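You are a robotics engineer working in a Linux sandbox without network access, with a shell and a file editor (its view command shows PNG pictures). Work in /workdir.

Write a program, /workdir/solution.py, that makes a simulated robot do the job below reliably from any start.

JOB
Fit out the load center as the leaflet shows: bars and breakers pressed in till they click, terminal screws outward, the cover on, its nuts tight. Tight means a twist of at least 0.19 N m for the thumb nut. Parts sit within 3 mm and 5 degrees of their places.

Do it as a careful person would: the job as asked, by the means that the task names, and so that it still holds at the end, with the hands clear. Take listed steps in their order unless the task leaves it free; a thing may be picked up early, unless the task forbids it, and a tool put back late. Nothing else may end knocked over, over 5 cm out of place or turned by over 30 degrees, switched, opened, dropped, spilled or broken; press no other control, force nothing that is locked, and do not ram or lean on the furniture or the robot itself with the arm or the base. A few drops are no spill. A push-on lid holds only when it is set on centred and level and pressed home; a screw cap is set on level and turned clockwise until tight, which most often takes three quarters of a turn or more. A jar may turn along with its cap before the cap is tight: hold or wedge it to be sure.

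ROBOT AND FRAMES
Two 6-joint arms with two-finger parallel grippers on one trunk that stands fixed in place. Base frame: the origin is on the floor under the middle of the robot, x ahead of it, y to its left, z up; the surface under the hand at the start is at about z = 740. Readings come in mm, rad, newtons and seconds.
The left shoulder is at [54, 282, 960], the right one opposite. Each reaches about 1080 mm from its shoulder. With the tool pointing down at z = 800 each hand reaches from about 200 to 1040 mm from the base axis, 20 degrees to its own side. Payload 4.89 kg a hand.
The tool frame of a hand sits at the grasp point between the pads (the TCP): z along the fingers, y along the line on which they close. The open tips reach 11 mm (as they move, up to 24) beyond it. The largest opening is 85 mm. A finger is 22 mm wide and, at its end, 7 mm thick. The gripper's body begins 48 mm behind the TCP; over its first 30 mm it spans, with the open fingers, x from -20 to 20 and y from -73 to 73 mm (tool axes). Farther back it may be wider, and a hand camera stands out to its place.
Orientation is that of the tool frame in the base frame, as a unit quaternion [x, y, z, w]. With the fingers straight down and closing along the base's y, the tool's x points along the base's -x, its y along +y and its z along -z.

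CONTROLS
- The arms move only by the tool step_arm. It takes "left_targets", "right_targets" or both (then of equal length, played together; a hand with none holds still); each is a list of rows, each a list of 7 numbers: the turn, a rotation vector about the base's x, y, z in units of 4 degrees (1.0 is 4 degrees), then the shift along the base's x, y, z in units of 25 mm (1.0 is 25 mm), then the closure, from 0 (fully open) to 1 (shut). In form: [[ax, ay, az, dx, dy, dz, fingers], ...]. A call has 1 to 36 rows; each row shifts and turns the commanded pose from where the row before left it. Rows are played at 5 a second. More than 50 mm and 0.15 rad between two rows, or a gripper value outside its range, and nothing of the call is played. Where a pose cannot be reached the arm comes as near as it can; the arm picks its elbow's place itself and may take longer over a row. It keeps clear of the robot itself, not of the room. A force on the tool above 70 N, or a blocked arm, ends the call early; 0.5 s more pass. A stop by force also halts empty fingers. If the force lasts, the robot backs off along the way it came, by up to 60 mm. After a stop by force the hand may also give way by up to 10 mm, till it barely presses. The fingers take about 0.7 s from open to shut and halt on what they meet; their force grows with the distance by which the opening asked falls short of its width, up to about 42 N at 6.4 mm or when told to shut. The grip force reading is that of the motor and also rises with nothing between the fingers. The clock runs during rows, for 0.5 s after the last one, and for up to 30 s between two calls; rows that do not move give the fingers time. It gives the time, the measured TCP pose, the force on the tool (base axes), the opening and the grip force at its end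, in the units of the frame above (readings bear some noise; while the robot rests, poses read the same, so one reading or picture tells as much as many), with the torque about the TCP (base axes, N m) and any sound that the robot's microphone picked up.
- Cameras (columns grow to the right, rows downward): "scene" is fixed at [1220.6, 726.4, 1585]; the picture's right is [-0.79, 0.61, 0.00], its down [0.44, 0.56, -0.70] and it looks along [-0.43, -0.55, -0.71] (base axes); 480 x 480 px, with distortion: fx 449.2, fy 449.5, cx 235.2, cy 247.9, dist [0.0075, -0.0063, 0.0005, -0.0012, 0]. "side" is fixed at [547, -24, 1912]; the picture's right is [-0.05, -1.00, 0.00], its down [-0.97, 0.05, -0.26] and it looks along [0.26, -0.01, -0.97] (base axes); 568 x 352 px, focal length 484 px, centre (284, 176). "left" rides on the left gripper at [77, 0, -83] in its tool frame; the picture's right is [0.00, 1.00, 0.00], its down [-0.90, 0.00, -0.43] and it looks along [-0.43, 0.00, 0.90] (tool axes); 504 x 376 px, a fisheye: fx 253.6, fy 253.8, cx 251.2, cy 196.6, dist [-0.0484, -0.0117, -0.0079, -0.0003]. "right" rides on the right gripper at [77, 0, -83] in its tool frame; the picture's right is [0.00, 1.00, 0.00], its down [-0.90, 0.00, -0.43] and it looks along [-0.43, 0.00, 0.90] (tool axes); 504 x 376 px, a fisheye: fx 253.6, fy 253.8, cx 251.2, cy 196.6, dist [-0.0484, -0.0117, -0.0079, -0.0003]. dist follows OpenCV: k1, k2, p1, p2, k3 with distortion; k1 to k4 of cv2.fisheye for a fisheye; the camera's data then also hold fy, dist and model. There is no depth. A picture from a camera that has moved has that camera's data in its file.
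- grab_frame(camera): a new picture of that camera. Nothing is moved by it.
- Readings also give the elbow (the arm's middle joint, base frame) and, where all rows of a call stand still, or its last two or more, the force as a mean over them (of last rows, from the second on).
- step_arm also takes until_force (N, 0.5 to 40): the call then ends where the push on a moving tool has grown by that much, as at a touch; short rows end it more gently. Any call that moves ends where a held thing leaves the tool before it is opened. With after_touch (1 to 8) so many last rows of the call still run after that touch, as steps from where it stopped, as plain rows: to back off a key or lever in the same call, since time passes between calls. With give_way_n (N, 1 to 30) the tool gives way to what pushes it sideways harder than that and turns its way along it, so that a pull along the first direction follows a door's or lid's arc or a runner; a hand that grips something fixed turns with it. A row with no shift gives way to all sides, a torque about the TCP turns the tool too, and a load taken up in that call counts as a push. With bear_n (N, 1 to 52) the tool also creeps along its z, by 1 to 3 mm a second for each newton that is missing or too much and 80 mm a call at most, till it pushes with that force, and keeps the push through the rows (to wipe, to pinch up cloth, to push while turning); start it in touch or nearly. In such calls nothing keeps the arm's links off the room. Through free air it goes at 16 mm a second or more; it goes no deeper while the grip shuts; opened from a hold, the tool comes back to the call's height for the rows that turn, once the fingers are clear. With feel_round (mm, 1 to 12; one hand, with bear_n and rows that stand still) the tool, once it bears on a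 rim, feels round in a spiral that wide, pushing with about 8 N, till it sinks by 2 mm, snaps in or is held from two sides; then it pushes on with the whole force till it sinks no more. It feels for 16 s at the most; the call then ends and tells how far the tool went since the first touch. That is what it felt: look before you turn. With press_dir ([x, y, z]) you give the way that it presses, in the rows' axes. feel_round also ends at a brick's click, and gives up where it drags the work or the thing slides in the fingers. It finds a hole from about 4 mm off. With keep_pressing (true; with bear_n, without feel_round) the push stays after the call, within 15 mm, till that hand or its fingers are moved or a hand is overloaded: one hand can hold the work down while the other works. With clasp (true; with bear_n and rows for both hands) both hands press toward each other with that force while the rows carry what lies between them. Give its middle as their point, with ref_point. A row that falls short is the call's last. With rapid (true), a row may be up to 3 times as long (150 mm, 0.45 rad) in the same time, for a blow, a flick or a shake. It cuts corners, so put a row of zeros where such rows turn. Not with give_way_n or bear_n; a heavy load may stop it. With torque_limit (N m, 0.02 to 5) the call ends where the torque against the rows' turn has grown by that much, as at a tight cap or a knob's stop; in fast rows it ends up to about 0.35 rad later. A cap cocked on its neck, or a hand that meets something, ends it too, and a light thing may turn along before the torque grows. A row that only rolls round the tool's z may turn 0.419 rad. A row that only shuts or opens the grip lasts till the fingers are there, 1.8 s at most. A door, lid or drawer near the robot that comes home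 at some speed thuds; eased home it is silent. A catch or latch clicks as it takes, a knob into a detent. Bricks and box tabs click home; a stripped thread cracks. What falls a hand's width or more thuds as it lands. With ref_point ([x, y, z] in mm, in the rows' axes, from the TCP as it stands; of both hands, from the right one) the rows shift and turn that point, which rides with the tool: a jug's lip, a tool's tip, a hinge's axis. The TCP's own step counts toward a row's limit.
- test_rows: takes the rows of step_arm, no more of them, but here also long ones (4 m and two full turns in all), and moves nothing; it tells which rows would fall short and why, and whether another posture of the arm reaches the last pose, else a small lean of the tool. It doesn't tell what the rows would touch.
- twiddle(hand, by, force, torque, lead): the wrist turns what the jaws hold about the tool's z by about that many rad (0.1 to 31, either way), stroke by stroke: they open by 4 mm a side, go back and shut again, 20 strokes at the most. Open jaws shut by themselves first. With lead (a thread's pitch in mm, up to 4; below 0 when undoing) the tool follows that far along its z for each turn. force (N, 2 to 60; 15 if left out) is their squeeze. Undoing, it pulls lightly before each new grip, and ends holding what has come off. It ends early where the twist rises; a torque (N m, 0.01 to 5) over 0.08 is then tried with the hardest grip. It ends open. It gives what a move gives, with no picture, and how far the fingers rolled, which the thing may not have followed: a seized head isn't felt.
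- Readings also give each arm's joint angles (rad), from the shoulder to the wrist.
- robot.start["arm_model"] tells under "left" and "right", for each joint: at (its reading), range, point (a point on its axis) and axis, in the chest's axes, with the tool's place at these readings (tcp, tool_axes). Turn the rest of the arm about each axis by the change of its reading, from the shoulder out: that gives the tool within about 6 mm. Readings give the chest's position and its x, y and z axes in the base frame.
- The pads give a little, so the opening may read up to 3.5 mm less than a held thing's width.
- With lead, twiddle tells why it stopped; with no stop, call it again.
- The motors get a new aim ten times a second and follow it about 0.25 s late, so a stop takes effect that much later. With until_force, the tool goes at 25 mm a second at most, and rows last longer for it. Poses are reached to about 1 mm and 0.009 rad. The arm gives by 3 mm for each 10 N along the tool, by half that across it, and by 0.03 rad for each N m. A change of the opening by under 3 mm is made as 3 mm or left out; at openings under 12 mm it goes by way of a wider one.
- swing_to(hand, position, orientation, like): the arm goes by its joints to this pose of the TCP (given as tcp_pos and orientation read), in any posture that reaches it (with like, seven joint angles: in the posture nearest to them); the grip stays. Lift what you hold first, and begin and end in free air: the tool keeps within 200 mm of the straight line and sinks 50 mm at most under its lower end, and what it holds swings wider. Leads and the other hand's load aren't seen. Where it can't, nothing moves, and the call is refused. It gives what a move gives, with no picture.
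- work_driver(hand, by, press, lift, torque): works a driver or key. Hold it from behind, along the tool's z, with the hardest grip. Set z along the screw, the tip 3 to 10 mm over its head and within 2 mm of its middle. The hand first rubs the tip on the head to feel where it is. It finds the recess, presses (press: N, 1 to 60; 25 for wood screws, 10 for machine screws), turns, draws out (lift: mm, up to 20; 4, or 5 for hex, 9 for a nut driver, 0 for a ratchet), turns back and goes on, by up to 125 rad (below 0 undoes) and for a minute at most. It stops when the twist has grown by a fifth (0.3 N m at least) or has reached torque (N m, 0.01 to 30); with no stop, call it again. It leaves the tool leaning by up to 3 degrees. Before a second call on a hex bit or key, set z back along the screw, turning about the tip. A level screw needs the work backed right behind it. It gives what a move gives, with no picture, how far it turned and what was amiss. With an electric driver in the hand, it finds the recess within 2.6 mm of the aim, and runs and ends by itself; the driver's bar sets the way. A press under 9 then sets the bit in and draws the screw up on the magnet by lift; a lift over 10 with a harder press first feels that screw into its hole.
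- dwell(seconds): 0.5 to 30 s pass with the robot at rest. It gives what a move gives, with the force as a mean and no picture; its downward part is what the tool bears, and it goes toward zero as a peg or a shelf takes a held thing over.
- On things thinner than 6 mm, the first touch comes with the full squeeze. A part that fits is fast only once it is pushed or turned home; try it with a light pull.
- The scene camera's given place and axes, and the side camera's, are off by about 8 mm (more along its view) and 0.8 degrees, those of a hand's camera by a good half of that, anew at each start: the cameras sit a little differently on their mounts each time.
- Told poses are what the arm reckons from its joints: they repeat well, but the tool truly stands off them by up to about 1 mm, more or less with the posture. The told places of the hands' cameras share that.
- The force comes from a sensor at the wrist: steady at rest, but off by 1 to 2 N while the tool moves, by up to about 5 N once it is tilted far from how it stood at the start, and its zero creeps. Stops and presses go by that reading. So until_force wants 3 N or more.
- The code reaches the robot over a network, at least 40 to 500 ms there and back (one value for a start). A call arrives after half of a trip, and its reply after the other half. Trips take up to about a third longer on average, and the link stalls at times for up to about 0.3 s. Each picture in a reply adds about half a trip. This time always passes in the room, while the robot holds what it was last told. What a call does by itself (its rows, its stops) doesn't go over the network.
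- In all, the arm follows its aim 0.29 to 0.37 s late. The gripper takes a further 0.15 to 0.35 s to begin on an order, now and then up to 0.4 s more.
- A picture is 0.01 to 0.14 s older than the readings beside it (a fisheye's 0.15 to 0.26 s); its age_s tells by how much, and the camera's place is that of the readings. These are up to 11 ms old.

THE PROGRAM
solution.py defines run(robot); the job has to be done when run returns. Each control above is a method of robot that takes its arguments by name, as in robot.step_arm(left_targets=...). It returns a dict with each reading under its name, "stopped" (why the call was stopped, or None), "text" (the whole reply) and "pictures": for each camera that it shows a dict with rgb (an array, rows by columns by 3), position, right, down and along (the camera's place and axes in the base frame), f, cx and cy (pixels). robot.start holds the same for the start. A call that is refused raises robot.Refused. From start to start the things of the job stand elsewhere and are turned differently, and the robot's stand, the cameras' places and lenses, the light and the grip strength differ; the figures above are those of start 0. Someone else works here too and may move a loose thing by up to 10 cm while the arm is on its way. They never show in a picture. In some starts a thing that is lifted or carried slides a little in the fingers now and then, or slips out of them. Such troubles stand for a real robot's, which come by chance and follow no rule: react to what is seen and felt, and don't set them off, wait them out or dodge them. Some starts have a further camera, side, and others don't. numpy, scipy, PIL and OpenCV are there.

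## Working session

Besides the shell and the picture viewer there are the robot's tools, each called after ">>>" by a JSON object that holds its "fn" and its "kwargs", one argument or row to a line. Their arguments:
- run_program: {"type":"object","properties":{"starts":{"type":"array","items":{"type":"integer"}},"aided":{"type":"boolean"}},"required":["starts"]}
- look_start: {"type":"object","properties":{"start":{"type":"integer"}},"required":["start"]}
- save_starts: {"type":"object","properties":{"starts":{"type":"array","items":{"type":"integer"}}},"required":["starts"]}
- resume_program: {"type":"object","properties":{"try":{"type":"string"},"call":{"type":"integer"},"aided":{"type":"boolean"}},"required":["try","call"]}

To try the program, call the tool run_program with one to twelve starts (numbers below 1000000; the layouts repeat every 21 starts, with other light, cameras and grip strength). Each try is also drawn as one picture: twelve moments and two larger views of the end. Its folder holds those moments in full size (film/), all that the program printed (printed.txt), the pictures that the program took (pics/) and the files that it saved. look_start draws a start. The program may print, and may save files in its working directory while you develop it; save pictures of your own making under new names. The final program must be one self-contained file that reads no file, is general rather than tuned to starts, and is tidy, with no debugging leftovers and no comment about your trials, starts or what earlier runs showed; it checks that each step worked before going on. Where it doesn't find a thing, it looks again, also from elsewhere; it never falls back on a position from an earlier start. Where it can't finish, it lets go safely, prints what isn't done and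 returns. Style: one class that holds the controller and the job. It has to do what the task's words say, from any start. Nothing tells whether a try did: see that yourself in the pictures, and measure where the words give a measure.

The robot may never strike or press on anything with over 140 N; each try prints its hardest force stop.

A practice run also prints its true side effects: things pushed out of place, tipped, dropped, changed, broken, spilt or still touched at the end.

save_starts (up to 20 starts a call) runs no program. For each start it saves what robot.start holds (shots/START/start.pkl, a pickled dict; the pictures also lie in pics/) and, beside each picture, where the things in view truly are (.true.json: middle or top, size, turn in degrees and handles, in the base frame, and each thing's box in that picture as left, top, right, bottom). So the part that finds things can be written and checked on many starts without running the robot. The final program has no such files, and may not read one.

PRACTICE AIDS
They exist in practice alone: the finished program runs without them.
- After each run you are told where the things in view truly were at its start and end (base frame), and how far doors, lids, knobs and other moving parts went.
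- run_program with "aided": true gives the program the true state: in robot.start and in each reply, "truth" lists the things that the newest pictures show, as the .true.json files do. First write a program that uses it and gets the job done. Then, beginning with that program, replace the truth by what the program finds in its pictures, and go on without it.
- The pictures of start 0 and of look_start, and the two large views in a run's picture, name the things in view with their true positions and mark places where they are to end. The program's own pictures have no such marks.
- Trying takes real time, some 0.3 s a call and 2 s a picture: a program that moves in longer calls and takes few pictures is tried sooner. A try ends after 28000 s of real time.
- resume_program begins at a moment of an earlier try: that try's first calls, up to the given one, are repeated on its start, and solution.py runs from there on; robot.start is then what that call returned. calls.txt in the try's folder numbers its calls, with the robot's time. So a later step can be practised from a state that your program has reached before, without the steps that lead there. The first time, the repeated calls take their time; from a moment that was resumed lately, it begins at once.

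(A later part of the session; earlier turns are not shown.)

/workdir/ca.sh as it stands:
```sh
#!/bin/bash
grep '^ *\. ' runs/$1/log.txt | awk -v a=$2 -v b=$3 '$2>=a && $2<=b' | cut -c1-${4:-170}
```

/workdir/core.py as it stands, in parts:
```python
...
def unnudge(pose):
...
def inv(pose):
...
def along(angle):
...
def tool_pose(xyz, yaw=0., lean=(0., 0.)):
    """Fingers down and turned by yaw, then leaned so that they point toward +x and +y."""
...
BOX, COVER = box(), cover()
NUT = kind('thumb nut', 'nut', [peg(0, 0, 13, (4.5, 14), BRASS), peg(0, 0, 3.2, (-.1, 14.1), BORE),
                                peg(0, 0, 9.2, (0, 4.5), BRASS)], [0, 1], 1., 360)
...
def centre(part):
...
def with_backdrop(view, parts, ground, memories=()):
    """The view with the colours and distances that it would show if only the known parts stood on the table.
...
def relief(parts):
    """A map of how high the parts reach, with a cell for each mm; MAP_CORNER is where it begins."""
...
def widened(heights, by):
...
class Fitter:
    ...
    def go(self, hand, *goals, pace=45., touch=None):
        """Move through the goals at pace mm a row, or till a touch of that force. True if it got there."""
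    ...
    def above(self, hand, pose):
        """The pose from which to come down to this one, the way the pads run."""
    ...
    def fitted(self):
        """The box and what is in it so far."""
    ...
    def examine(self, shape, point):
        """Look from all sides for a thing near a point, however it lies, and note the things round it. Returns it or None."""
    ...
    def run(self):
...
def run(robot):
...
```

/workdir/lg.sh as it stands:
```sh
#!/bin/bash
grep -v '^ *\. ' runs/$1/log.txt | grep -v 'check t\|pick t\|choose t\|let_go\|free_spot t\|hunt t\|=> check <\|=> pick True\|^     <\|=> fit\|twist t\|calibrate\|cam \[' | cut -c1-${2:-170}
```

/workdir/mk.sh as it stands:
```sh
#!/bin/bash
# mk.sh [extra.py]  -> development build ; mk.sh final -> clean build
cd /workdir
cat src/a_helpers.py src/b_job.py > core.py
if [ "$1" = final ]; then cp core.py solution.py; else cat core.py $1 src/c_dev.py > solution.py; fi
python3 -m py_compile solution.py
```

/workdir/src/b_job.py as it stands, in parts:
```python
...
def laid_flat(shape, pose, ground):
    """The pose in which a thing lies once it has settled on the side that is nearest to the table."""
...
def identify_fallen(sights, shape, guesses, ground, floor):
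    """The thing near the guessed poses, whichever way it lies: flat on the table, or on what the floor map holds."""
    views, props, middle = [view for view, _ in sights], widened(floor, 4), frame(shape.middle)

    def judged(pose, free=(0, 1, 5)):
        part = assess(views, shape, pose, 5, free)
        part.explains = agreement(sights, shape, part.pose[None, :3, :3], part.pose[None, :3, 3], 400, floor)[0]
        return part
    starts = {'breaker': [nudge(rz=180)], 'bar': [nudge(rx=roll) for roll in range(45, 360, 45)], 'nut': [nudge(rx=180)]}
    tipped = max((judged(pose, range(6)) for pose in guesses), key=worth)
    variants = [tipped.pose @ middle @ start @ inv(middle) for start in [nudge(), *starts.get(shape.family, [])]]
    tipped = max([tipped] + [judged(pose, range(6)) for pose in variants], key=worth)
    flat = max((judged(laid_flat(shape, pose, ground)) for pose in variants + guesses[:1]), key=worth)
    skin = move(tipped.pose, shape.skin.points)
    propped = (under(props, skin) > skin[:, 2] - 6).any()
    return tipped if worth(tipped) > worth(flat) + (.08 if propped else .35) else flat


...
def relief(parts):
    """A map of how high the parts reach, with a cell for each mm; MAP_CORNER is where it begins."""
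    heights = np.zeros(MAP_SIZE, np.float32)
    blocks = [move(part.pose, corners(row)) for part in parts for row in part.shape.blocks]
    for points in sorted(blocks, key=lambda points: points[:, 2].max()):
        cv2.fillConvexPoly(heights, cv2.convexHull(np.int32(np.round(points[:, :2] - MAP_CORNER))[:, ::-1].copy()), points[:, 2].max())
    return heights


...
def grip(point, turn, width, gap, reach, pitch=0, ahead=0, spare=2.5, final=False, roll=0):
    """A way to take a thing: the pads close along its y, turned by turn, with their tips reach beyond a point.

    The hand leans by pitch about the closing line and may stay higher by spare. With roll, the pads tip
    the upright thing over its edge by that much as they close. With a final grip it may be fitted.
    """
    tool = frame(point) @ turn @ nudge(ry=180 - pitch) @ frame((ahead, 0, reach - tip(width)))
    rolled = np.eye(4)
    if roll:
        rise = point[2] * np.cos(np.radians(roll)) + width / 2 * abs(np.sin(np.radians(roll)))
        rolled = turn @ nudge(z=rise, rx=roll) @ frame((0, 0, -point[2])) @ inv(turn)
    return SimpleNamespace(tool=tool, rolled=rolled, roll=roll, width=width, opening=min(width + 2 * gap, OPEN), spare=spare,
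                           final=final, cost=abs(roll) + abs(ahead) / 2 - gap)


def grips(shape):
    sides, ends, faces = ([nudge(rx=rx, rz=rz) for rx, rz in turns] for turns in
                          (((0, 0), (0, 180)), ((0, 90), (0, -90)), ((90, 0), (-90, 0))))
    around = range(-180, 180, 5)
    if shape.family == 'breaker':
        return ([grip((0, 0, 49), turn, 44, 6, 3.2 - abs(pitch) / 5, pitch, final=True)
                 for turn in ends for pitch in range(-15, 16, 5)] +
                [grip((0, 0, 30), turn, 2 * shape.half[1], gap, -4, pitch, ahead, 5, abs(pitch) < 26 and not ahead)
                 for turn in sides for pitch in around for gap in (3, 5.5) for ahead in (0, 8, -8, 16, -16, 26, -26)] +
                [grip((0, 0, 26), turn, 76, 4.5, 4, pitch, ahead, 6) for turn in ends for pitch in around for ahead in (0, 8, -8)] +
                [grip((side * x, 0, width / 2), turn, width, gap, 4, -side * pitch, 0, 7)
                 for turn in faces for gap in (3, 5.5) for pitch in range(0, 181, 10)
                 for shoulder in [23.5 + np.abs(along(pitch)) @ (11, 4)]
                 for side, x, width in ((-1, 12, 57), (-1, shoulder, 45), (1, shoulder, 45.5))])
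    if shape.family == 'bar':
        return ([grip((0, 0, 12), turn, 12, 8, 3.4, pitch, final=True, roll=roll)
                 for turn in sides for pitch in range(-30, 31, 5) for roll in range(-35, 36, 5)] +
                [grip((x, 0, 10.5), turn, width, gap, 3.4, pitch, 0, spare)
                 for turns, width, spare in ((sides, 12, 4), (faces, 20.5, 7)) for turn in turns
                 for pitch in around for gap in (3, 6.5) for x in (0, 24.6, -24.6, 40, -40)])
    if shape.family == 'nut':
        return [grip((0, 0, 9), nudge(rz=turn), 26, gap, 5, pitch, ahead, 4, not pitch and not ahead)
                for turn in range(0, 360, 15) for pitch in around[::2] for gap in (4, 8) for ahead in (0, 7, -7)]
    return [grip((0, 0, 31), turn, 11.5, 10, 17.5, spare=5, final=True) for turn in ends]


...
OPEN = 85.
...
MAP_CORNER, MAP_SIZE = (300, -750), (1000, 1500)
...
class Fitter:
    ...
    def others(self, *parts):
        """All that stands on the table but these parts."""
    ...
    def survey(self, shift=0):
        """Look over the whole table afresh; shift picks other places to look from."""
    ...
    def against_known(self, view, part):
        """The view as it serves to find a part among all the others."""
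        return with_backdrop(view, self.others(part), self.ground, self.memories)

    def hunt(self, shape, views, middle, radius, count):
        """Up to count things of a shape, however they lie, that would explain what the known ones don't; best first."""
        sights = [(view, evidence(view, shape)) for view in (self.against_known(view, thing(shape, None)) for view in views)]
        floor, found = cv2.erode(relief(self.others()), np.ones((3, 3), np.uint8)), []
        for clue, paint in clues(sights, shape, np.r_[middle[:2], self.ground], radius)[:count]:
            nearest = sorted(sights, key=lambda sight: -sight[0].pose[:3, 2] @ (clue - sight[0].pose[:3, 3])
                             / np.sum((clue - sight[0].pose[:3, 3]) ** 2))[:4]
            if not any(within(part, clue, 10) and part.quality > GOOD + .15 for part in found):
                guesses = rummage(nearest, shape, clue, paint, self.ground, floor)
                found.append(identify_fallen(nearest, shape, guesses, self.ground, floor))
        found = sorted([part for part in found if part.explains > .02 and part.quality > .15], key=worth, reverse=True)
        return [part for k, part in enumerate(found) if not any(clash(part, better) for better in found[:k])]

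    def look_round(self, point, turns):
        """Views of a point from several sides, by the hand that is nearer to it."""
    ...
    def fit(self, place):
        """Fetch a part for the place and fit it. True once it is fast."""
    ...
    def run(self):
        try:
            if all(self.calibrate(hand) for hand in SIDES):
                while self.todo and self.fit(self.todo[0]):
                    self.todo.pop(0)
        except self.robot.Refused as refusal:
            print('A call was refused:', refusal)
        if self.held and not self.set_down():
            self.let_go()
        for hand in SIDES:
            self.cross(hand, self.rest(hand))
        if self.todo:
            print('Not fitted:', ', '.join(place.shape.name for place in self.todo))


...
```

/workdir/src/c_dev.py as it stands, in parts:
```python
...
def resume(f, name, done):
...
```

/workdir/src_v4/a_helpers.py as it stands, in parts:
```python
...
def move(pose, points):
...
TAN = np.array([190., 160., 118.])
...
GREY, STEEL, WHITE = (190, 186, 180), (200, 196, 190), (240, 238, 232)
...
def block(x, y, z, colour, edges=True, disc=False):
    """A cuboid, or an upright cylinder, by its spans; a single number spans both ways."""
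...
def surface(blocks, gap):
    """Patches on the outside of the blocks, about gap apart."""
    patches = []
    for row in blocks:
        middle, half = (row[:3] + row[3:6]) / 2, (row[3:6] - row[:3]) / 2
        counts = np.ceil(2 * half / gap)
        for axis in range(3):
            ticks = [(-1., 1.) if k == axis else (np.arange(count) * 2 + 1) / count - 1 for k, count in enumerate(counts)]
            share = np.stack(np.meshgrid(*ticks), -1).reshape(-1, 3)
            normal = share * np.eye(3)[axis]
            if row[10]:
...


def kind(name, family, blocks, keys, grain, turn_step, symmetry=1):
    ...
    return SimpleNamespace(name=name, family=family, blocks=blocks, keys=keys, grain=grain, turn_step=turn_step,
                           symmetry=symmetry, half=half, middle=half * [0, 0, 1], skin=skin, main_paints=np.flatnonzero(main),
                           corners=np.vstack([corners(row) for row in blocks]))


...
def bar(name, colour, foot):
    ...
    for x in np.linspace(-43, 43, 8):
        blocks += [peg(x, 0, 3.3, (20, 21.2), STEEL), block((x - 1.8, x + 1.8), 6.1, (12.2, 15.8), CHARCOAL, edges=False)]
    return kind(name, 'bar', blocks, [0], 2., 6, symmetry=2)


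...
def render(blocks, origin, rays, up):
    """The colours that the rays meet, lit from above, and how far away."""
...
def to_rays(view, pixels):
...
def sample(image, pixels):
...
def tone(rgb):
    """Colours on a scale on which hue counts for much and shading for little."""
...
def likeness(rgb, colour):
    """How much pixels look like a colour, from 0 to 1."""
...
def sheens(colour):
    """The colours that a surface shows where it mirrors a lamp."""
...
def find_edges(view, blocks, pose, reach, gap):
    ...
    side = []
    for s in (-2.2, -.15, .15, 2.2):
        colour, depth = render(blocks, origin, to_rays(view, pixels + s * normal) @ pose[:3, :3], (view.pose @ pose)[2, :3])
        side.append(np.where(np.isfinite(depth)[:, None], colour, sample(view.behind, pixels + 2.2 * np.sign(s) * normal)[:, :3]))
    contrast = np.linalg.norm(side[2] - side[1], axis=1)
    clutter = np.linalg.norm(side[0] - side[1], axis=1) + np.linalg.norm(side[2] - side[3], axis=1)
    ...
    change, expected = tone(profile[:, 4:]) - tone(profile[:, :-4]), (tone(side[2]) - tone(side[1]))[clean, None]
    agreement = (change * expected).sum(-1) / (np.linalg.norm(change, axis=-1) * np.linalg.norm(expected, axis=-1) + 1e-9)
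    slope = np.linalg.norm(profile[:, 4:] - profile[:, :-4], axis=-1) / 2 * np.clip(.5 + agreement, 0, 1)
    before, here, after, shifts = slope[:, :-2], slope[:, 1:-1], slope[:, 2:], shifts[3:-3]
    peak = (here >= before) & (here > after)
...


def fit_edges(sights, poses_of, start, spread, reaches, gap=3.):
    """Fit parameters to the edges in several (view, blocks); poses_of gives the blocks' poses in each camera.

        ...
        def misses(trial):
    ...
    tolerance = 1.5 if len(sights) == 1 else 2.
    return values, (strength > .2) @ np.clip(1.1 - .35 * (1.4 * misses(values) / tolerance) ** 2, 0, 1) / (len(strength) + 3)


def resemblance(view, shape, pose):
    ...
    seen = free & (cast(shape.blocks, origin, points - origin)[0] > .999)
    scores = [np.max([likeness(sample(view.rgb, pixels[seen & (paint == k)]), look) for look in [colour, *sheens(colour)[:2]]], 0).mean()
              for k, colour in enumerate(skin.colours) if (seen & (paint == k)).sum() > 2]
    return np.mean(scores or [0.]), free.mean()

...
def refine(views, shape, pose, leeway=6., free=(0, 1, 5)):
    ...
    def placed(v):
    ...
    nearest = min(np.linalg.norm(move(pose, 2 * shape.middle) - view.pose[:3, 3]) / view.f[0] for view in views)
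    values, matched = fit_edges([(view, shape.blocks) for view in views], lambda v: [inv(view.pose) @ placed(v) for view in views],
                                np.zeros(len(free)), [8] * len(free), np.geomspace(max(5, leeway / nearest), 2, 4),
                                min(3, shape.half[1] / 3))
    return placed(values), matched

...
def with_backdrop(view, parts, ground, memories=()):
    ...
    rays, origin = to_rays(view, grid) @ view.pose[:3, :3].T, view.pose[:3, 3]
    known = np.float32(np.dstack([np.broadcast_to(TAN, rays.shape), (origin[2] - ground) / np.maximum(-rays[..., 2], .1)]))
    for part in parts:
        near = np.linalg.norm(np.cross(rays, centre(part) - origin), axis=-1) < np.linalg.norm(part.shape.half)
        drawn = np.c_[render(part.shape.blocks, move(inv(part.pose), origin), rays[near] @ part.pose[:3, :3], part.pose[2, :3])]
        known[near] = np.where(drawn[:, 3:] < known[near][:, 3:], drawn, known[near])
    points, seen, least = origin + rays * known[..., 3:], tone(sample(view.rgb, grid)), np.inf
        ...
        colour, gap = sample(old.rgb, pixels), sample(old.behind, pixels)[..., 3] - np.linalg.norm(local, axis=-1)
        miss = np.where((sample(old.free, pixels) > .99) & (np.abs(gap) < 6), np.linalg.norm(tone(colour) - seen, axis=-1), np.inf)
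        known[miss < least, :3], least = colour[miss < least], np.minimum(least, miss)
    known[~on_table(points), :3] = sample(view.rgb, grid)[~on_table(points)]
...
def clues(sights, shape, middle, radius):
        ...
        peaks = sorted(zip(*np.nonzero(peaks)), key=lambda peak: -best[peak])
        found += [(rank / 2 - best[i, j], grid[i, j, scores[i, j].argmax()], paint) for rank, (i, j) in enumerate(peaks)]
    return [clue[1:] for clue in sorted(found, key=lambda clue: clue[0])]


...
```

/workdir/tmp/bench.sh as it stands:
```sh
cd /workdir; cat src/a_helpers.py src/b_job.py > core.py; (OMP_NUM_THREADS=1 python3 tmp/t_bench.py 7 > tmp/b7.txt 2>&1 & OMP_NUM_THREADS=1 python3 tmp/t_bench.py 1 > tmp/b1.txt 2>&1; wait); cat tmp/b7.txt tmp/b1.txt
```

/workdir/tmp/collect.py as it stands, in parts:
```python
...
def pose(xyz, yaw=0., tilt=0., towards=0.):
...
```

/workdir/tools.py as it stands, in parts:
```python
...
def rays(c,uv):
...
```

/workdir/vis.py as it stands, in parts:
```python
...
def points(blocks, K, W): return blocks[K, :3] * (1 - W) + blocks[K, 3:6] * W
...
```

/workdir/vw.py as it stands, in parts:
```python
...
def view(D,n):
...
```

```bash
cd /workdir && cp -r src src_v5 && python3 - <<'E'
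p='src/b_job.py'; s=open(p).read()
s=s.replace('''        return with_backdrop(view, self.others(part), self.ground, self.memories)
''','''        return with_backdrop(view, self.others(part), self.ground, () if part.shape is COVER else self.memories)
''')
s=s.replace('''        found = sorted([part for part in found if part.explains > .02 and part.quality > .15], key=worth, reverse=True)
''','''        least = .3 if shape is NUT else .02
        found = sorted([part for part in found if part.explains > least and part.quality > .15], key=worth, reverse=True)
''')
s=s.replace('''                while self.todo and self.fit(self.todo[0]):
                    self.todo.pop(0)
''','''                while self.todo and self.fit(self.todo[0]):
                    if self.todo.pop(0).shape is COVER:
                        self.memories, self.box_views = [], self.look_round(centre(self.box), (120, 60, 0, -60, -120))
                        self.survey()
''')
open(p,'w').write(s)
E
./lg.sh 020_start4 | tail -30; ./ca.sh 020_start4 555 572; cat tmp/e_fb.py
```

```text
RESULT True white breaker
fit t1119 call 535 <blue breaker [-41.  -65.5  46.8 180. ] q=0.00>
 => choose <right <blue breaker [ 639.6 -320.5  773.2   29.1] q=0.82> direct=True cost=2 w=44 roll=0 [ 639.6 -320.5  808.4  -60.9    0.    -0. ]>
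 click_in t1136 call 543
 => click_in True
RESULT True blue breaker
fit t1165 call 559 <cover [ 0.   0.  78.8  0. ] q=0.00>
 => choose <left <cover [755.7 424.5 758.2 -19.5] q=0.99> direct=True cost=-1 w=12 roll=0 [755.7 424.5 778.5  70.5   0.    0. ]>
 put_cover_on t1186 call 568
  Traceback (most recent call last):
  File "solution.py", line 1542, in run
    try: globals().get('DEV_RUN', Fitter.run)(f)
         ~~~~~~~~~~~~~~~~~~~~~~~~~~~~~~~~~~~~^^^
  File "solution.py", line 1470, in DEV_RUN
    ok = f.fit(f.todo[0]); log('RESULT', ok, f.todo[0].shape.name)
  File "solution.py", line 1495, in g
    r = f(self, *a, **k); _depth[0] -= 1
  File "solution.py", line 1418, in fit
    if self.holds_well() and self.held.direct and method(place):
                                                  ~~~~~~^^^^^^^
  File "solution.py", line 1495, in g
    r = f(self, *a, **k); _depth[0] -= 1
  File "solution.py", line 1362, in put_cover_on
    held, tool = self.held, self.lower(place, 8, 2, 8)
                            ~~~~~~~~~~^^^^^^^^^^^^^^^^
  File "solution.py", line 1457, in lower
    if _flag.pop('askew', 0): return _lower(self, altered(place, bias=np.array([3.5, 0])), 21, play, force) @ frame((0, 0, -17))
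                                     ~~~~~~~~~~~~~~~~~~~~~~~~~~~~~~~~~~~~~~~~~~~~~~~~~~~~~~~~~~~~~~~~~~~~~~~^~~~~~~~~~~~~~~~~~~~
ValueError: matmul: Input operand 0 does not have enough dimensions (has 0, gufunc core with signature (n?,k),(k,m?)->(n?,m?) requires 1)

  . 555 step r n1 u [778.4 -65.7 823.6  89.9   0.2   0.1] F [-1.2  0.4 14.2] op 44.1 
  . 556 step r n1 u [778.9 -65.4 822.7  89.9   0.3  -0. ] F [ 2.6  1.7 17.2] op 44.1  heard: snap
   . 557 step r n1 u [778.9 -65.4 822.7  89.8   0.3  -0. ] F [4.8 2.1 1.2] op 44.1 
   . 558 step r n1 u [779.  -65.3 822.7  89.8   0.3  -0. ] F [0.1 0.3 0.1] op 50.4 
   . 559 step r n3 u [777.3 -66.  855.5  89.8   0.3  -0. ] F [-0.2 -0.3 -0.8] op 50.4 
   . 560 step r n16 u [ 499.1 -520.9  969.5    0.1    0.1   -0.2] F [ 0.8  0.8 -0.1] op 50.4 
   . 561 step l n13 u [755.8 424.5 857.8  70.5   0.1  -0.2] F [-0.1 -1.8  1.9] op 32.1 
   . 562 step l n1 u [755.7 424.7 857.8  70.5   0.2  -0.3] F [ 0.2 -1.7  1.5] op 32.1 
   . 563 look 57
  . 564 step l n3 u [755.2 425.9 857.7  70.5   0.2  -0.3] F [-0.1 -1.7  1.7] op 32.1 
  . 565 step l n1 u [755.3 425.9 857.7  70.5   0.2  -0.3] F [ 0.2 -1.7  2. ] op 32.1 
  . 566 step l n16 u6 [755.8 425.8 779.3  70.5   0.2  -0.3] F [ 1.1 -0.6  1.5] op 32.1 
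  . 567 step l n1 u [755.8 425.8 779.2  70.6   0.2  -0.3] F [ 1.3 -1.2  1.5] op 11.7 
  . 568 step l n3 u [755.5 425.7 803.9  70.5   0.1  -0.2] F [ 0.5 -0.5 -4. ] op 11.7 
  . 569 step l n18 u [776.6 288.7 873.7  76.6   0.3   0.2] F [ 0.9 -0.5  0.8] op 3.9 stopped in row 8 (left hand): the held thing left the tool; the commanded pose is now

DEV_MORE = ['drag', 'twist']; DEV_CAP = 3600
_rng = np.random.default_rng(); _quota = [0]; _flag = {}
def DEV_CUT(f, name, k):
    if name != 'step_arm' or not f.held or not _quota[0] or 'until_force' in k or not f.held.direct: return False
    rows = k.get(f.held.hand + '_targets')
    if not rows or len(rows) < 7 or np.abs(np.array(rows)[:, 3:5]).sum() < 3: return False
    _quota[0] -= 1; at = int(_rng.integers(max(1, len(rows) - 6), len(rows) - 1)); rows = rows[:at + 3]
    for row in rows[at:]: row[6] = max(0, 1 - (f.held.grip.width + 20) / OPEN)
    k[f.held.hand + '_targets'] = rows; f.jaws[f.held.hand] = min(OPEN, f.held.grip.width + 20)
    return True
_push, _lower, _twist = Fitter.push, Fitter.lower, Fitter.twist
def push(self, hand, unloaded, force, floor):
    if self.held and force > 50 and _flag.pop('weak', 0): self.jams = 1; force = 5
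    return _push(self, hand, unloaded, force, floor)
def lower(self, place, slack, play, force):
    if _flag.pop('askew', 0): return _lower(self, altered(place, bias=np.array([3.5, 0])), 21, play, force) @ frame((0, 0, -17))
    return _lower(self, place, slack, play, force)
def twist(self, hand):
    if _flag.pop('short', 0):
        self.take_reading(self.robot.twiddle(hand=hand, by=8, force=15, torque=NUT_TORQUE, lead=1.))
        self.aim[hand], self.jaws[hand] = self.tool(hand), self.reading[hand + '_opening']; return True
    return _twist(self, hand)
Fitter.push, Fitter.lower, Fitter.twist = push, lower, twist
def DEV_RUN(f):
    assert all(f.calibrate(hand) for hand in SIDES)
    while f.todo:
        n = len(LEAFLET) - len(f.todo); _flag.clear()
        _flag.update(weak=n in (0, 1, 2, 4), askew=n == 13, short=n == 14); _quota[0] = int(n in (15, 16))
        ok = f.fit(f.todo[0]); log('RESULT', ok, f.todo[0].shape.name)
        if not ok: print('failed', f.todo[0].shape.name, _calls[0]); break
        f.todo.pop(0)
    for hand in SIDES: f.cross(hand, f.rest(hand))
```

```bash
cd /workdir && cat > tmp/e_cov.py <<'E'

DEV_MORE = ['drag', 'twist']
def DEV_RUN(f):
    resume(f, '020_start4', 13)
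    f.inside = widened(relief(f.fitted()), 2)
    f.jaws['left'] = 32.
    f.go('left', f.above('left', f.aim['left']))
    if f.examine(COVER, f.aim['left'][:3, 3]) is None: f.survey()
    f.calibrate = lambda hand: True
    f.run()
E
./mk.sh tmp/e_cov.py
```

```text
(no output)
```

>>> {"fn": "resume_program", "kwargs": {
  "try": "020_start4",
  "call": 569,
  "aided": true
}}

```text
start 4: the program ran to its end; ended at 2432 s after 302 calls; force stops 0; side effects: none; picture: runs/021_start4/film.png
truly, at the start (base frame, mm): panel cover middle [756.0, 425.0, 759.0], turned -109.0 degrees; double breaker middle [1004.0, -154.0, 773.0], turned -92.0 degrees; branch breaker middle [882.0, -300.0, 773.0], turned -102.0 degrees; branch breaker middle [639.0, -321.0, 773.0], turned -61.0 degrees; branch breaker middle [837.0, -398.0, 773.0], turned -95.0 degrees; branch breaker middle [618.0, -189.0, 773.0], turned -82.0 degrees; branch breaker middle [668.0, -400.0, 773.0], turned -124.0 degrees; branch breaker middle [774.0, -246.0, 773.0], turned -74.0 degrees; double breaker middle [949.0, -430.0, 773.0], turned -74.0 degrees; branch breaker middle [665.0, -260.0, 773.0], turned -95.0 degrees; branch breaker middle [845.0, -352.0, 773.0], turned -90.0 degrees; main breaker middle [1033.0, -304.0, 773.0], turned -57.0 degrees; neutral bar middle [953.0, 247.0, 750.0], turned 9.0 degrees; ground bar middle [970.0, 373.0, 750.0], turned -3.0 degrees; thumb nut middle [996.0, 147.0, 747.0], turned -112.0 degrees; thumb nut middle [1011.0, 270.0, 747.0], turned -105.0 degrees
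truly, at the end (base frame, mm): panel cover middle [820.0, -1.0, 821.0], turned -90.0 degrees; double breaker middle [779.0, 0.0, 787.0], turned 90.0 degrees; branch breaker middle [861.0, -66.0, 787.0], turned -90.0 degrees; branch breaker middle [779.0, -66.0, 787.0], turned 90.0 degrees; branch breaker middle [779.0, -39.0, 787.0], turned 90.0 degrees; branch breaker middle [779.0, 65.0, 787.0], turned 89.0 degrees; branch breaker middle [861.0, -13.0, 787.0], turned -90.0 degrees; branch breaker middle [861.0, -39.0, 787.0], turned -90.0 degrees; double breaker middle [861.0, 52.0, 787.0], turned -90.0 degrees; branch breaker middle [779.0, 39.0, 787.0], turned 89.0 degrees; branch breaker middle [861.0, 13.0, 787.0], turned -90.0 degrees; main breaker middle [820.0, 122.0, 787.0], turned -90.0 degrees; neutral bar middle [820.0, -106.0, 781.0], turned 90.0 degrees; ground bar middle [820.0, -142.0, 781.0], turned 90.0 degrees; thumb nut middle [917.0, 152.0, 812.0], turned -53.0 degrees; thumb nut middle [917.0, -152.0, 812.0], turned -163.0 degrees
left 0 pics 33 cpu 40 real 1088
```

```bash
cd /workdir && ./lg.sh 021_start4 200 | head -120
```

```text
examine t1190 call 1 cover [776.6 288.6 873.6]
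  hunt# 0 [0, 1, 2]
 => hunt [<cover [768.5 351.2 790.1 -16.7] up[0.05, -0.16, 0.99] q=1.00>a0.88 e1.19]
   truth [('panel cover', [768.0, 351.0, 791.0], -107.0, 9)]
=> examine <cover [768.5 351.2 790.1 -16.7] up[0.05, -0.16, 0.99] q=1.00>a0.88 e1.19
fit t1209 call 11 <cover [ 0.   0.  78.8  0. ] q=0.00>
 => choose <left <cover [768.5 351.2 790.1 -16.7] up[0.05, -0.16, 0.99] q=1.00>a0.88 e1.19 direct=False cost=100 w=12 roll=0 [768.5 354.6 810.   73.1   0.   -9.6]>
 set_down t1238 call 21
  => free_spot [752.2 400.2 778.7  -0.    0.   -0. ]
 => set_down True
 => choose <left <cover [751.5 400.1 758.2 -90.3] q=1.00> direct=True cost=-4 w=12 roll=0 [751.5 400.1 778.5  -0.3   0.    0. ]>
 put_cover_on t1268 call 36
  feel_height t1287 call 46 left [880.8 129.6 804.2]
  => feel_height 804.776357408134
  feel_height t1297 call 50 right [ 759.8 -129.9  804.2]
  => feel_height 804.8767773124752
 => put_cover_on True
survey t1342 call 72
    <thumb nut [996.  148.  747.5   5.7] q=0.94>
    <thumb nut [1014.5  326.9  747.5   -0.2] q=0.94>
    <thumb nut [1011.4  270.3  747.5    1.9] q=0.93>
    <thumb nut [1079.6  389.5  747.5    0. ] q=0.94>
fit t1400 call 111 <thumb nut [-97.  152.   70.8   0. ] q=0.00>
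 => choose <left <thumb nut [1014.5  326.9  747.5   -0.2] q=0.94> direct=False cost=106 w=26 roll=0 [1004.3  326.9  767.    -0.2   10.    -0. ]>
 set_down t1432 call 122
  => free_spot [901.5 316.8 767.5  15.    9.7   2.6]
 => set_down True
 => choose <left <thumb nut [910.8 319.9 747.6  29.8] q=1.00> direct=True cost=-0 w=26 roll=0 [910.8 319.9 768.6  -0.2   0.    0. ]>
 screw_on t1462 call 137
  => twist True
  feel_height t1644 call 152 left [723.9 152.3 818.3]
  => feel_height 818.876357408134
 => screw_on True
fit t1652 call 156 <thumb nut [  97.  -152.    70.8    0. ] q=0.00>
 => choose <left <thumb nut [1010.1  270.9  747.5    5.8] q=0.93> direct=False cost=106 w=26 roll=0 [1000.   272.6  767.    -9.2    9.9   -1.6]>
 set_down t1669 call 164
  => free_spot [621.1 243.4 767.  -15.    9.7  -2.6]
 => set_down False
 recover t1676 call 167
  examine t1680 call 170 thumb nut [631.2 241.3 770.4]
    hunt# 1 [25, 26, 27]
   => hunt [<thumb nut [ 630.5  243.4  747.6 -142.5] q=0.96>a0.67 e0.98]
     truth [('thumb nut', [631.0, 243.0, 747.0], -121.0, 0)]
  => examine <thumb nut [ 630.5  243.4  747.6 -142.5] q=0.96>a0.67 e0.98
 => choose <right <thumb nut [ 630.5  243.4  747.6 -142.5] q=0.96>a0.67 e0.98 direct=True cost=-0 w=26 roll=0 [630.5 243.4 768.6  37.5   0.    0. ]>
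 screw_on t1732 call 191
  => twist True
  feel_height t1913 call 203 right [ 916.7 -152.5  818.3]
  => feel_height 818.8767773124752
 => screw_on True
fit t1921 call 207 <thumb nut [ 97.  152.   70.8   0. ] q=0.00>
 => choose <left <thumb nut [995.5 148.6 747.5   4.1] q=0.92> direct=False cost=118 w=26 roll=0 [ 989.4  146.5  767.4 -160.9   18.9    6.5]>
 set_down t1945 call 216
  => free_spot [913.2 273.1 768.3 -75.   -5.2  19.3]
 => set_down True
 => choose <left <thumb nut [911.6 280.5 747.6  90. ] q=1.00> direct=True cost=-0 w=26 roll=0 [911.6 280.5 768.6  -0.    0.   -0. ]>
 screw_on t1980 call 233
  => twist True
  feel_height t2180 call 259 left [917.9 151.5 818.3]
  => feel_height 818.676357408134
 => screw_on True
fit t2188 call 263 <thumb nut [ -97.  -152.    70.8    0. ] q=0.00>
 => choose <left <thumb nut [1079.5  389.   747.5   -0. ] q=0.80> direct=False cost=126 w=26 roll=0 [1076.   389.   769.5   -0.    30.    -0. ]>
 set_down t2205 call 271
  => free_spot [908.4 399.5 770.2   0.   30.    0. ]
 => set_down True
 => choose <left <thumb nut [912.2 399.4 747.6   0.1] q=1.00> direct=True cost=-0 w=26 roll=0 [912.2 399.4 768.6  15.1   0.    0. ]>
 screw_on t2234 call 286
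  => twist True
  feel_height t2417 call 296 left [ 722.7 -151.7  818.3]
  => feel_height 818.676357408134
 => screw_on True
```

View /workdir/runs/021_start4/film.png

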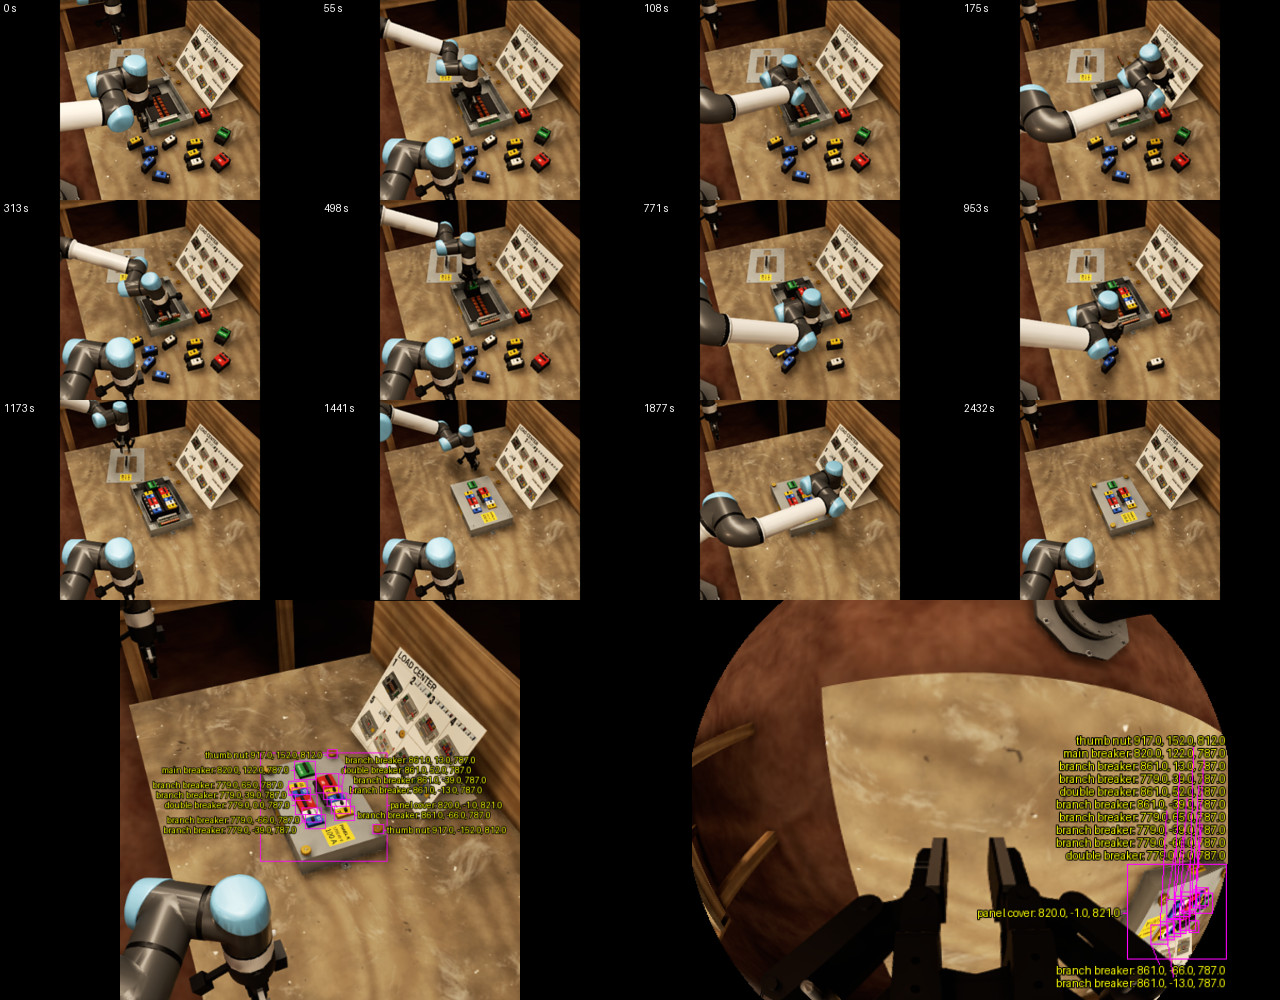

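```bash
cd /workdir && grep ' twid ' runs/021_start4/log.txt | cut -c1-700; echo; awk 'length>120' core.py | wc -l; python3 -m pyflakes core.py 2>&1 | head; python3 - <<'E'
import ast,re
s=open('core.py').read(); t=ast.parse(s)
names=set()
for n in ast.walk(t):
    if isinstance(n,(ast.FunctionDef,)): names.add(n.name)
for n in t.body:
    if isinstance(n,ast.Assign):
        for x in ast.walk(n.targets[0]):
            if isinstance(x,ast.Name): names.add(x.id)
print([n for n in names if len(re.findall(r'\b'+n+r'\b',s))<2])
E
python3 - <<'E'
import core, numpy as np
from core import *
rng=np.random.default_rng(0); worst=0
for _ in range(20000):
    yaw=rng.uniform(-180,180); lean=along(rng.uniform(0,360))*rng.uniform(0,64); d=rng.normal(size=3); d*=6.5/np.linalg.norm(d)
    a=tool_pose((0,0,0),yaw,lean); b=tool_pose((0,0,0),yaw+d[0],lean+d[1:])
    worst=max(worst,np.linalg.norm(unnudge(b@inv(a))[3:]))
print(worst, np.degrees(.15))
E
```

```text
   . 149 twid l n0 u [ 722.9  152.1  836.  -165.2    0.5    0.6] F [ 0.2 -0.9  1.8] op 38.4  fingers rolled: 18.326 strokes: 7
   . 150 twid l n0 u [ 723.3  152.3  832.7 -164.9    0.4   -0.3] F [ 0.2 -0.4  1.9] op 38.1  fingers rolled: 15.708 strokes: 6
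   . 151 twid l n0 u [722.5 152.4 832.2 -23.5   0.7  -0.1] F [ 0.4 -1.3  2.1] op 38.4 the twist at the wrist rose to the torque asked for fingers rolled: 3.508 strokes: 4
   . 200 twid r n0 u [ 918.3 -151.6  836.5 -145.    -0.     0.5] F [ 0.5 -0.9 -0.7] op 38.4  fingers rolled: 18.5 strokes: 7
   . 201 twid r n0 u [ 917.6 -151.5  834.2 -144.8    0.2   -0.5] F [ 0.8  0.  -0.3] op 38.1  fingers rolled: 15.708 strokes: 6
   . 202 twid r n0 u [ 917.2 -151.9  833.7    0.8    0.3   -0.2] F [-0.2  0.1 -0.3] op 38.4 the twist at the wrist rose to the torque asked for fingers rolled: 3.508 strokes: 4
   . 256 twid l n0 u [ 918.4  151.9  837.5 -155.2   -0.4   -0.2] F [ 0.2 -0.2  2. ] op 38.4  fingers rolled: 18.151 strokes: 7
   . 257 twid l n0 u [ 916.9  152.5  835.1 -155.5   -0.4    0.6] F [ 0.2 -0.4  0.9] op 38.1  fingers rolled: 15.708 strokes: 6
   . 258 twid l n0 u [916.9 152.  835.7  22.1  -0.7   0.3] F [-0.6 -0.9  1.7] op 38.4 the twist at the wrist rose to the torque asked for fingers rolled: 3.944 strokes: 4
   . 293 twid l n0 u [ 723.2 -151.8  837.5 -179.8    0.1   -0.2] F [-0.1 -0.3  1.8] op 38.4  fingers rolled: 18.326 strokes: 7
   . 294 twid l n0 u [ 722.9 -152.   835.1 -179.4   -0.     0.1] F [-0.6 -0.7  1.8] op 38.4  fingers rolled: 15.708 strokes: 6
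   . 295 twid l n0 u [ 723.1 -152.1  834.6  -49.9    0.3    0. ] F [-0.3  0.   1.9] op 38.4 the twist at the wrist rose to the torque asked for fingers rolled: 3.508 strokes: 4

45
python3.13: No module named pyflakes
['__init__']
7.8238139339389 8.594366926962348
```

```bash
cd /workdir && awk 'length>120 {print FILENAME":"FNR": "length}' src/a_helpers.py src/b_job.py | tr '\n' ' '; cat tmp/bench.sh; sed -n 1,60p tmp/t_bench.py
```

```text
src/a_helpers.py:104: 122 src/a_helpers.py:128: 126 src/a_helpers.py:144: 122 src/a_helpers.py:337: 124 src/a_helpers.py:338: 130 src/a_helpers.py:349: 122 src/a_helpers.py:380: 125 src/a_helpers.py:391: 137 src/a_helpers.py:432: 131 src/a_helpers.py:470: 123 src/a_helpers.py:473: 128 src/a_helpers.py:480: 131 src/a_helpers.py:518: 121 src/b_job.py:69: 121 src/b_job.py:92: 135 src/b_job.py:120: 125 src/b_job.py:133: 132 src/b_job.py:229: 123 src/b_job.py:233: 125 src/b_job.py:249: 131 src/b_job.py:258: 123 src/b_job.py:270: 125 src/b_job.py:341: 122 src/b_job.py:371: 129 src/b_job.py:378: 122 src/b_job.py:382: 131 src/b_job.py:388: 126 src/b_job.py:397: 130 src/b_job.py:437: 130 src/b_job.py:438: 133 src/b_job.py:448: 124 src/b_job.py:464: 124 src/b_job.py:465: 126 src/b_job.py:481: 125 src/b_job.py:490: 121 src/b_job.py:504: 126 src/b_job.py:563: 122 src/b_job.py:575: 122 src/b_job.py:601: 130 src/b_job.py:615: 123 src/b_job.py:619: 128 src/b_job.py:629: 126 src/b_job.py:667: 130 src/b_job.py:706: 124 src/b_job.py:764: 134 cd /workdir; cat src/a_helpers.py src/b_job.py > core.py; (OMP_NUM_THREADS=1 python3 tmp/t_bench.py 7 > tmp/b7.txt 2>&1 & OMP_NUM_THREADS=1 python3 tmp/t_bench.py 1 > tmp/b1.txt 2>&1; wait); cat tmp/b7.txt tmp/b1.txt
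import sys,time; sys.path.insert(0,'/workdir')
from vw import *
np.set_printoptions(precision=1,suppress=True)
SETS={'7':('runs/016_start7',[0,2,5,6,7,8,9,10,11,12,13,14,15,17,23,24,73,92]),'1':('runs/016_start1',[0,1,2,3,6,7,8,12,13,14,17,18,34,35,36,77,84,91,98,112])}
run,hs=SETS[sys.argv[1]] if sys.argv[1] in SETS else (sys.argv[1],[]); hs=[int(x) for x in sys.argv[2:]] or hs; D=load(run); ims=[]
for h in hs:
    f,sh,V,args=state(run,D,h); t=time.time()
    T={c:t for c,t in truths(D,h,sh.name).items() if not any(np.linalg.norm(centre(p)-c)<8 for p in f.loose+f.fitted())}
    g=f.hunt(sh,V,*args); out=[]
    for p in g[:2]:
        e,c=min(((np.linalg.norm(centre(p)-c),c) for c in T),default=(999,None))
        out.append('err %3.0f tilt %3.0f/%3s q%.2f a%.2f e%.2f'%(e,np.degrees(np.arccos(np.clip(p.pose[2,2],-1,1))),T[c][1] if c else '-',p.quality,p.alike,p.explains))
    print('%3d %-7s v%-2d %2.0fs'%(h,sh.name[:7],len(V),time.time()-t),' | '.join(out),flush=True)
    if g:
        v=min(V,key=lambda v:np.linalg.norm(to_pixels(v,move(inv(v.pose),centre(g[0])))-v.c))
        ims.append(cv2.resize(crop(v,centre(g[0]),[(sh.blocks,g[0].pose,(255,0,255))],3,int(sh.half.max()*1.5+20)),(300,300)))
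    else: ims.append(np.zeros((300,300,3),np.uint8))
montage(ims,'tmp/b%s.png'%sys.argv[1][-1],5,labels=hs)
```

```bash
cd /workdir && cat src/a_helpers.py src/b_job.py > tmp/before.py && python3 - <<'E'
def sub(p, pairs):
    s=open(p).read()
    for a,b in pairs:
        assert s.count(a)==1,(a,s.count(a)); s=s.replace(a,b)
    open(p,'w').write(s)
sub('src/a_helpers.py',[
('''            ticks = [(-1., 1.) if k == axis else (np.arange(count) * 2 + 1) / count - 1 for k, count in enumerate(counts)]
''','''            ticks = [(-1., 1.) if k == axis else (np.arange(count) * 2 + 1) / count - 1
                     for k, count in enumerate(counts)]
'''),
('''                           symmetry=symmetry, half=half, middle=half * [0, 0, 1], skin=skin, main_paints=np.flatnonzero(main),
                           corners=''','''                           symmetry=symmetry, half=half, middle=half * [0, 0, 1], skin=skin,
                           main_paints=np.flatnonzero(main), corners='''),
('''(20, 21.2), STEEL), block((x - 1.8''','''(20, 21.2), STEEL),
                   block((x - 1.8'''),
('''        colour, depth = render(blocks, origin, to_rays(view, pixels + s * normal) @ pose[:3, :3], (view.pose @ pose)[2, :3])
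        side.append(np.where(np.isfinite(depth)[:, None], colour, sample(view.behind, pixels + 2.2 * np.sign(s) * normal)[:, :3]))
''','''        rays = to_rays(view, pixels + s * normal) @ pose[:3, :3]
        colour, depth = render(blocks, origin, rays, (view.pose @ pose)[2, :3])
        behind = sample(view.behind, pixels + 2.2 * np.sign(s) * normal)[:, :3]
        side.append(np.where(np.isfinite(depth)[:, None], colour, behind))
'''),
('''    agreement = (change * expected).sum(-1) / (np.linalg.norm(change, axis=-1) * np.linalg.norm(expected, axis=-1) + 1e-9)
    slope = np.linalg.norm(profile[:, 4:] - profile[:, :-4], axis=-1) / 2 * np.clip(.5 + agreement, 0, 1)
''','''    cosine = (change * expected).sum(-1) / (np.linalg.norm(change, axis=-1) * np.linalg.norm(expected, axis=-1) + 1e-9)
    slope = np.linalg.norm(profile[:, 4:] - profile[:, :-4], axis=-1) / 2 * np.clip(.5 + cosine, 0, 1)
'''),
('''    return values, (strength > .2) @ np.clip(1.1 - .35 * (1.4 * misses(values) / tolerance) ** 2, 0, 1) / (len(strength) + 3)
''','''    closeness = np.clip(1.1 - .35 * (1.4 * misses(values) / tolerance) ** 2, 0, 1)
    return values, (strength > .2) @ closeness / (len(strength) + 3)
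'''),
('''    scores = [np.max([likeness(sample(view.rgb, pixels[seen & (paint == k)]), look) for look in [colour, *sheens(colour)[:2]]], 0).mean()
              for k, colour in enumerate(skin.colours) if (seen & (paint == k)).sum() > 2]
''','''    patches = [(sample(view.rgb, pixels[seen & (paint == k)]), colour) for k, colour in enumerate(skin.colours)]
    scores = [np.max([likeness(rgb, look) for look in [colour, *sheens(colour)[:2]]], 0).mean()
              for rgb, colour in patches if len(rgb) > 2]
'''),
('''    values, matched = fit_edges([(view, shape.blocks) for view in views], lambda v: [inv(view.pose) @ placed(v) for view in views],
                                np.zeros(len(free)), [8] * len(free), np.geomspace(max(5, leeway / nearest), 2, 4),
''','''    values, matched = fit_edges([(view, shape.blocks) for view in views],
                                lambda v: [inv(view.pose) @ placed(v) for view in views],
                                np.zeros(len(free)), [8] * len(free), np.geomspace(max(5, leeway / nearest), 2, 4),
'''),
('''    known = np.float32(np.dstack([np.broadcast_to(TAN, rays.shape), (origin[2] - ground) / np.maximum(-rays[..., 2], .1)]))
''','''    to_table = (origin[2] - ground) / np.maximum(-rays[..., 2], .1)
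    known = np.float32(np.dstack([np.broadcast_to(TAN, rays.shape), to_table]))
'''),
('''        drawn = np.c_[render(part.shape.blocks, move(inv(part.pose), origin), rays[near] @ part.pose[:3, :3], part.pose[2, :3])]
''','''        turn = part.pose[:3, :3]
        drawn = np.c_[render(part.shape.blocks, move(inv(part.pose), origin), rays[near] @ turn, turn[2])]
'''),
('''        miss = np.where((sample(old.free, pixels) > .99) & (np.abs(gap) < 6), np.linalg.norm(tone(colour) - seen, axis=-1), np.inf)
''','''        same = (sample(old.free, pixels) > .99) & (np.abs(gap) < 6)
        miss = np.where(same, np.linalg.norm(tone(colour) - seen, axis=-1), np.inf)
'''),
('''        found += [(rank / 2 - best[i, j], grid[i, j, scores[i, j].argmax()], paint) for rank, (i, j) in enumerate(peaks)]
''','''        found += [(rank / 2 - best[i, j], grid[i, j, scores[i, j].argmax()], paint)
                  for rank, (i, j) in enumerate(peaks)]
'''),
])
sub('src/b_job.py',[
('''    flat = max((judged(laid_flat(shape, pose, ground)) for pose in variants + guesses[:1]), key=worth)
''','''    flat = max((judged(laid_flat(shape, pose, ground)) for pose in variants + guesses[:1]), key=worth)
'''),
('''        cv2.fillConvexPoly(heights, cv2.convexHull(np.int32(np.round(points[:, :2] - MAP_CORNER))[:, ::-1].copy()), points[:, 2].max())
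''','''        cells = np.int32(np.round(points[:, :2] - MAP_CORNER))[:, ::-1].copy()
        cv2.fillConvexPoly(heights, cv2.convexHull(cells), points[:, 2].max())
'''),
('''    return SimpleNamespace(tool=tool, rolled=rolled, roll=roll, width=width, opening=min(width + 2 * gap, OPEN), spare=spare,
                           final=final,''','''    return SimpleNamespace(tool=tool, rolled=rolled, roll=roll, width=width, opening=min(width + 2 * gap, OPEN),
                           spare=spare, final=final,'''),
('''                [grip((0, 0, 26), turn, 76, 4.5, 4, pitch, ahead, 6) for turn in ends for pitch in around for ahead in (0, 8, -8)] +
''','''                [grip((0, 0, 26), turn, 76, 4.5, 4, pitch, ahead, 6)
                 for turn in ends for pitch in around for ahead in (0, 8, -8)] +
'''),
])
E
awk 'length>120 {print FILENAME":"FNR": "$0}' src/a_helpers.py src/b_job.py
```

```text
src/b_job.py:69:     starts = {'breaker': [nudge(rz=180)], 'bar': [nudge(rx=roll) for roll in range(45, 360, 45)], 'nut': [nudge(rx=180)]}
src/b_job.py:231:         """How the arm stands for a pose of the tool: its stretch, its bearing, the last joint and the wrist's housings."""
src/b_job.py:235:         heading = bearing(wrist - shoulder) + side * np.degrees(np.arcsin(134 / max(np.hypot(*(wrist - shoulder)[:2]), 134)))
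src/b_job.py:251:         return np.vstack([move(pose, hull(round(opening))), *[middle + 60 * BALL for middle in self.posture(hand, pose).housings]])
src/b_job.py:260:         count = int(max(np.linalg.norm((ends[1] - ends[0])[:3]) / pace, np.linalg.norm((ends[1] - ends[0])[3:]) / 6.5)) + 1
src/b_job.py:272:             self.take_reading(self.robot.step_arm(**{hand + '_targets': np.array(rows[first:first + 36]).tolist()}, **guard))
src/b_job.py:343:         view = SimpleNamespace(raw=picture['rgb'], rgb=balance(picture['rgb']), f=np.array([picture['f'], picture['fy']]),
src/b_job.py:373:                 fingers.append((self.look_from(hand, tool_pose((*spot, TABLE + 140))), gripper(self.reading[hand + '_opening'])))
src/b_job.py:380:             guesses = [refine([view], BOX, guess, 10) for _, guess in search(view, BOX, TABLE, view.tool[:3, 3], 300)[:3]]
src/b_job.py:384:             views = [view] + [self.look_from(hand, tool_pose(pose[:3, 3] + [-10, 0, 160], yaw)) for yaw in (120, 60, -120, -60, 0)]
src/b_job.py:390:             values, matched = fit_edges(fingers + [(each, BOX.blocks) for each in views], poses_of, np.r_[offset, 0, 0, 0, 0],
src/b_job.py:399:                 self.box_views += [altered(each, pose=frame(self.offset[hand]) @ each.tool @ self.camera[hand]) for each in views]
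src/b_job.py:439:         return [part for part in found if part.quality > GOOD and on_table(centre(part)) and not within(self.box, centre(part), 8)
src/b_job.py:440:                 and not any(phantom.shape is part.shape and apart(phantom, centre(part)) < 8 and part.quality < phantom.quality + .08
src/b_job.py:450:         kept = [part for part in kept if part.shape is COVER or not any(within(cover, centre(part), 0) for cover in covers)]
src/b_job.py:466:             for x, y, lean in ((610, 110, 0), (650, 400, 0), (800, 270, 0), (840, 490, 0), (1010, 400, 20), (990, 170, 25)):
src/b_job.py:467:                 views.append(self.look_from(hand, tool_pose((x - abs(shift), side * (y + shift), TABLE + 230), 0, (lean, 0))))
src/b_job.py:483:         sights = [(view, evidence(view, shape)) for view in (self.against_known(view, thing(shape, None)) for view in views)]
src/b_job.py:492:         found = sorted([part for part in found if part.explains > least and part.quality > .15], key=worth, reverse=True)
src/b_job.py:506:         """Look from all sides for a thing near a point, however it lies, and note the things round it. Returns it or None."""
src/b_job.py:565:                 risk, lift = min((penalty + 3 * lift + 1e3 * (lift > way.spare), lift) for penalty, lift in lifts.items())
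src/b_job.py:577:         """The parts to deal with next: those that have fallen into the box or onto it, else those that suit the place."""
src/b_job.py:603:                 tool = tool_pose(np.r_[centre(part)[:2], top] + share * shift, yaw, lean * along(toward)) @ frame((0, 0, -tip(0)))
src/b_job.py:617:         tops, free = widened(heights, 8), cv2.distanceTransform(np.uint8((heights == 0) & on_table(cells)), cv2.DIST_L2, 3)
src/b_job.py:621:         stretch = np.array([min(self.posture(hand, tool_pose(spot + [0, 0, 130])).stretch for hand in hands) for spot in spots])
src/b_job.py:631:             if self.reaches(held.hand, tool, raised(tool, 95)) and under(free, move(pose, held.shape.skin.points)).min() > 20:
src/b_job.py:669:             found = [new for new in [assess([self.against_known(view, part)], part.shape, part.pose)] if new.quality > GOOD - .08]
src/b_job.py:708:         """Shift a fallen part that no grip suits, with the shut fingertips, and look at it again. True if there was one."""
src/b_job.py:766:         for shift in [ring * play / 2 * along(angle) for ring, step in ((0, 360), (1, 60), (2, 36)) for angle in range(0, 360, step)]:
```

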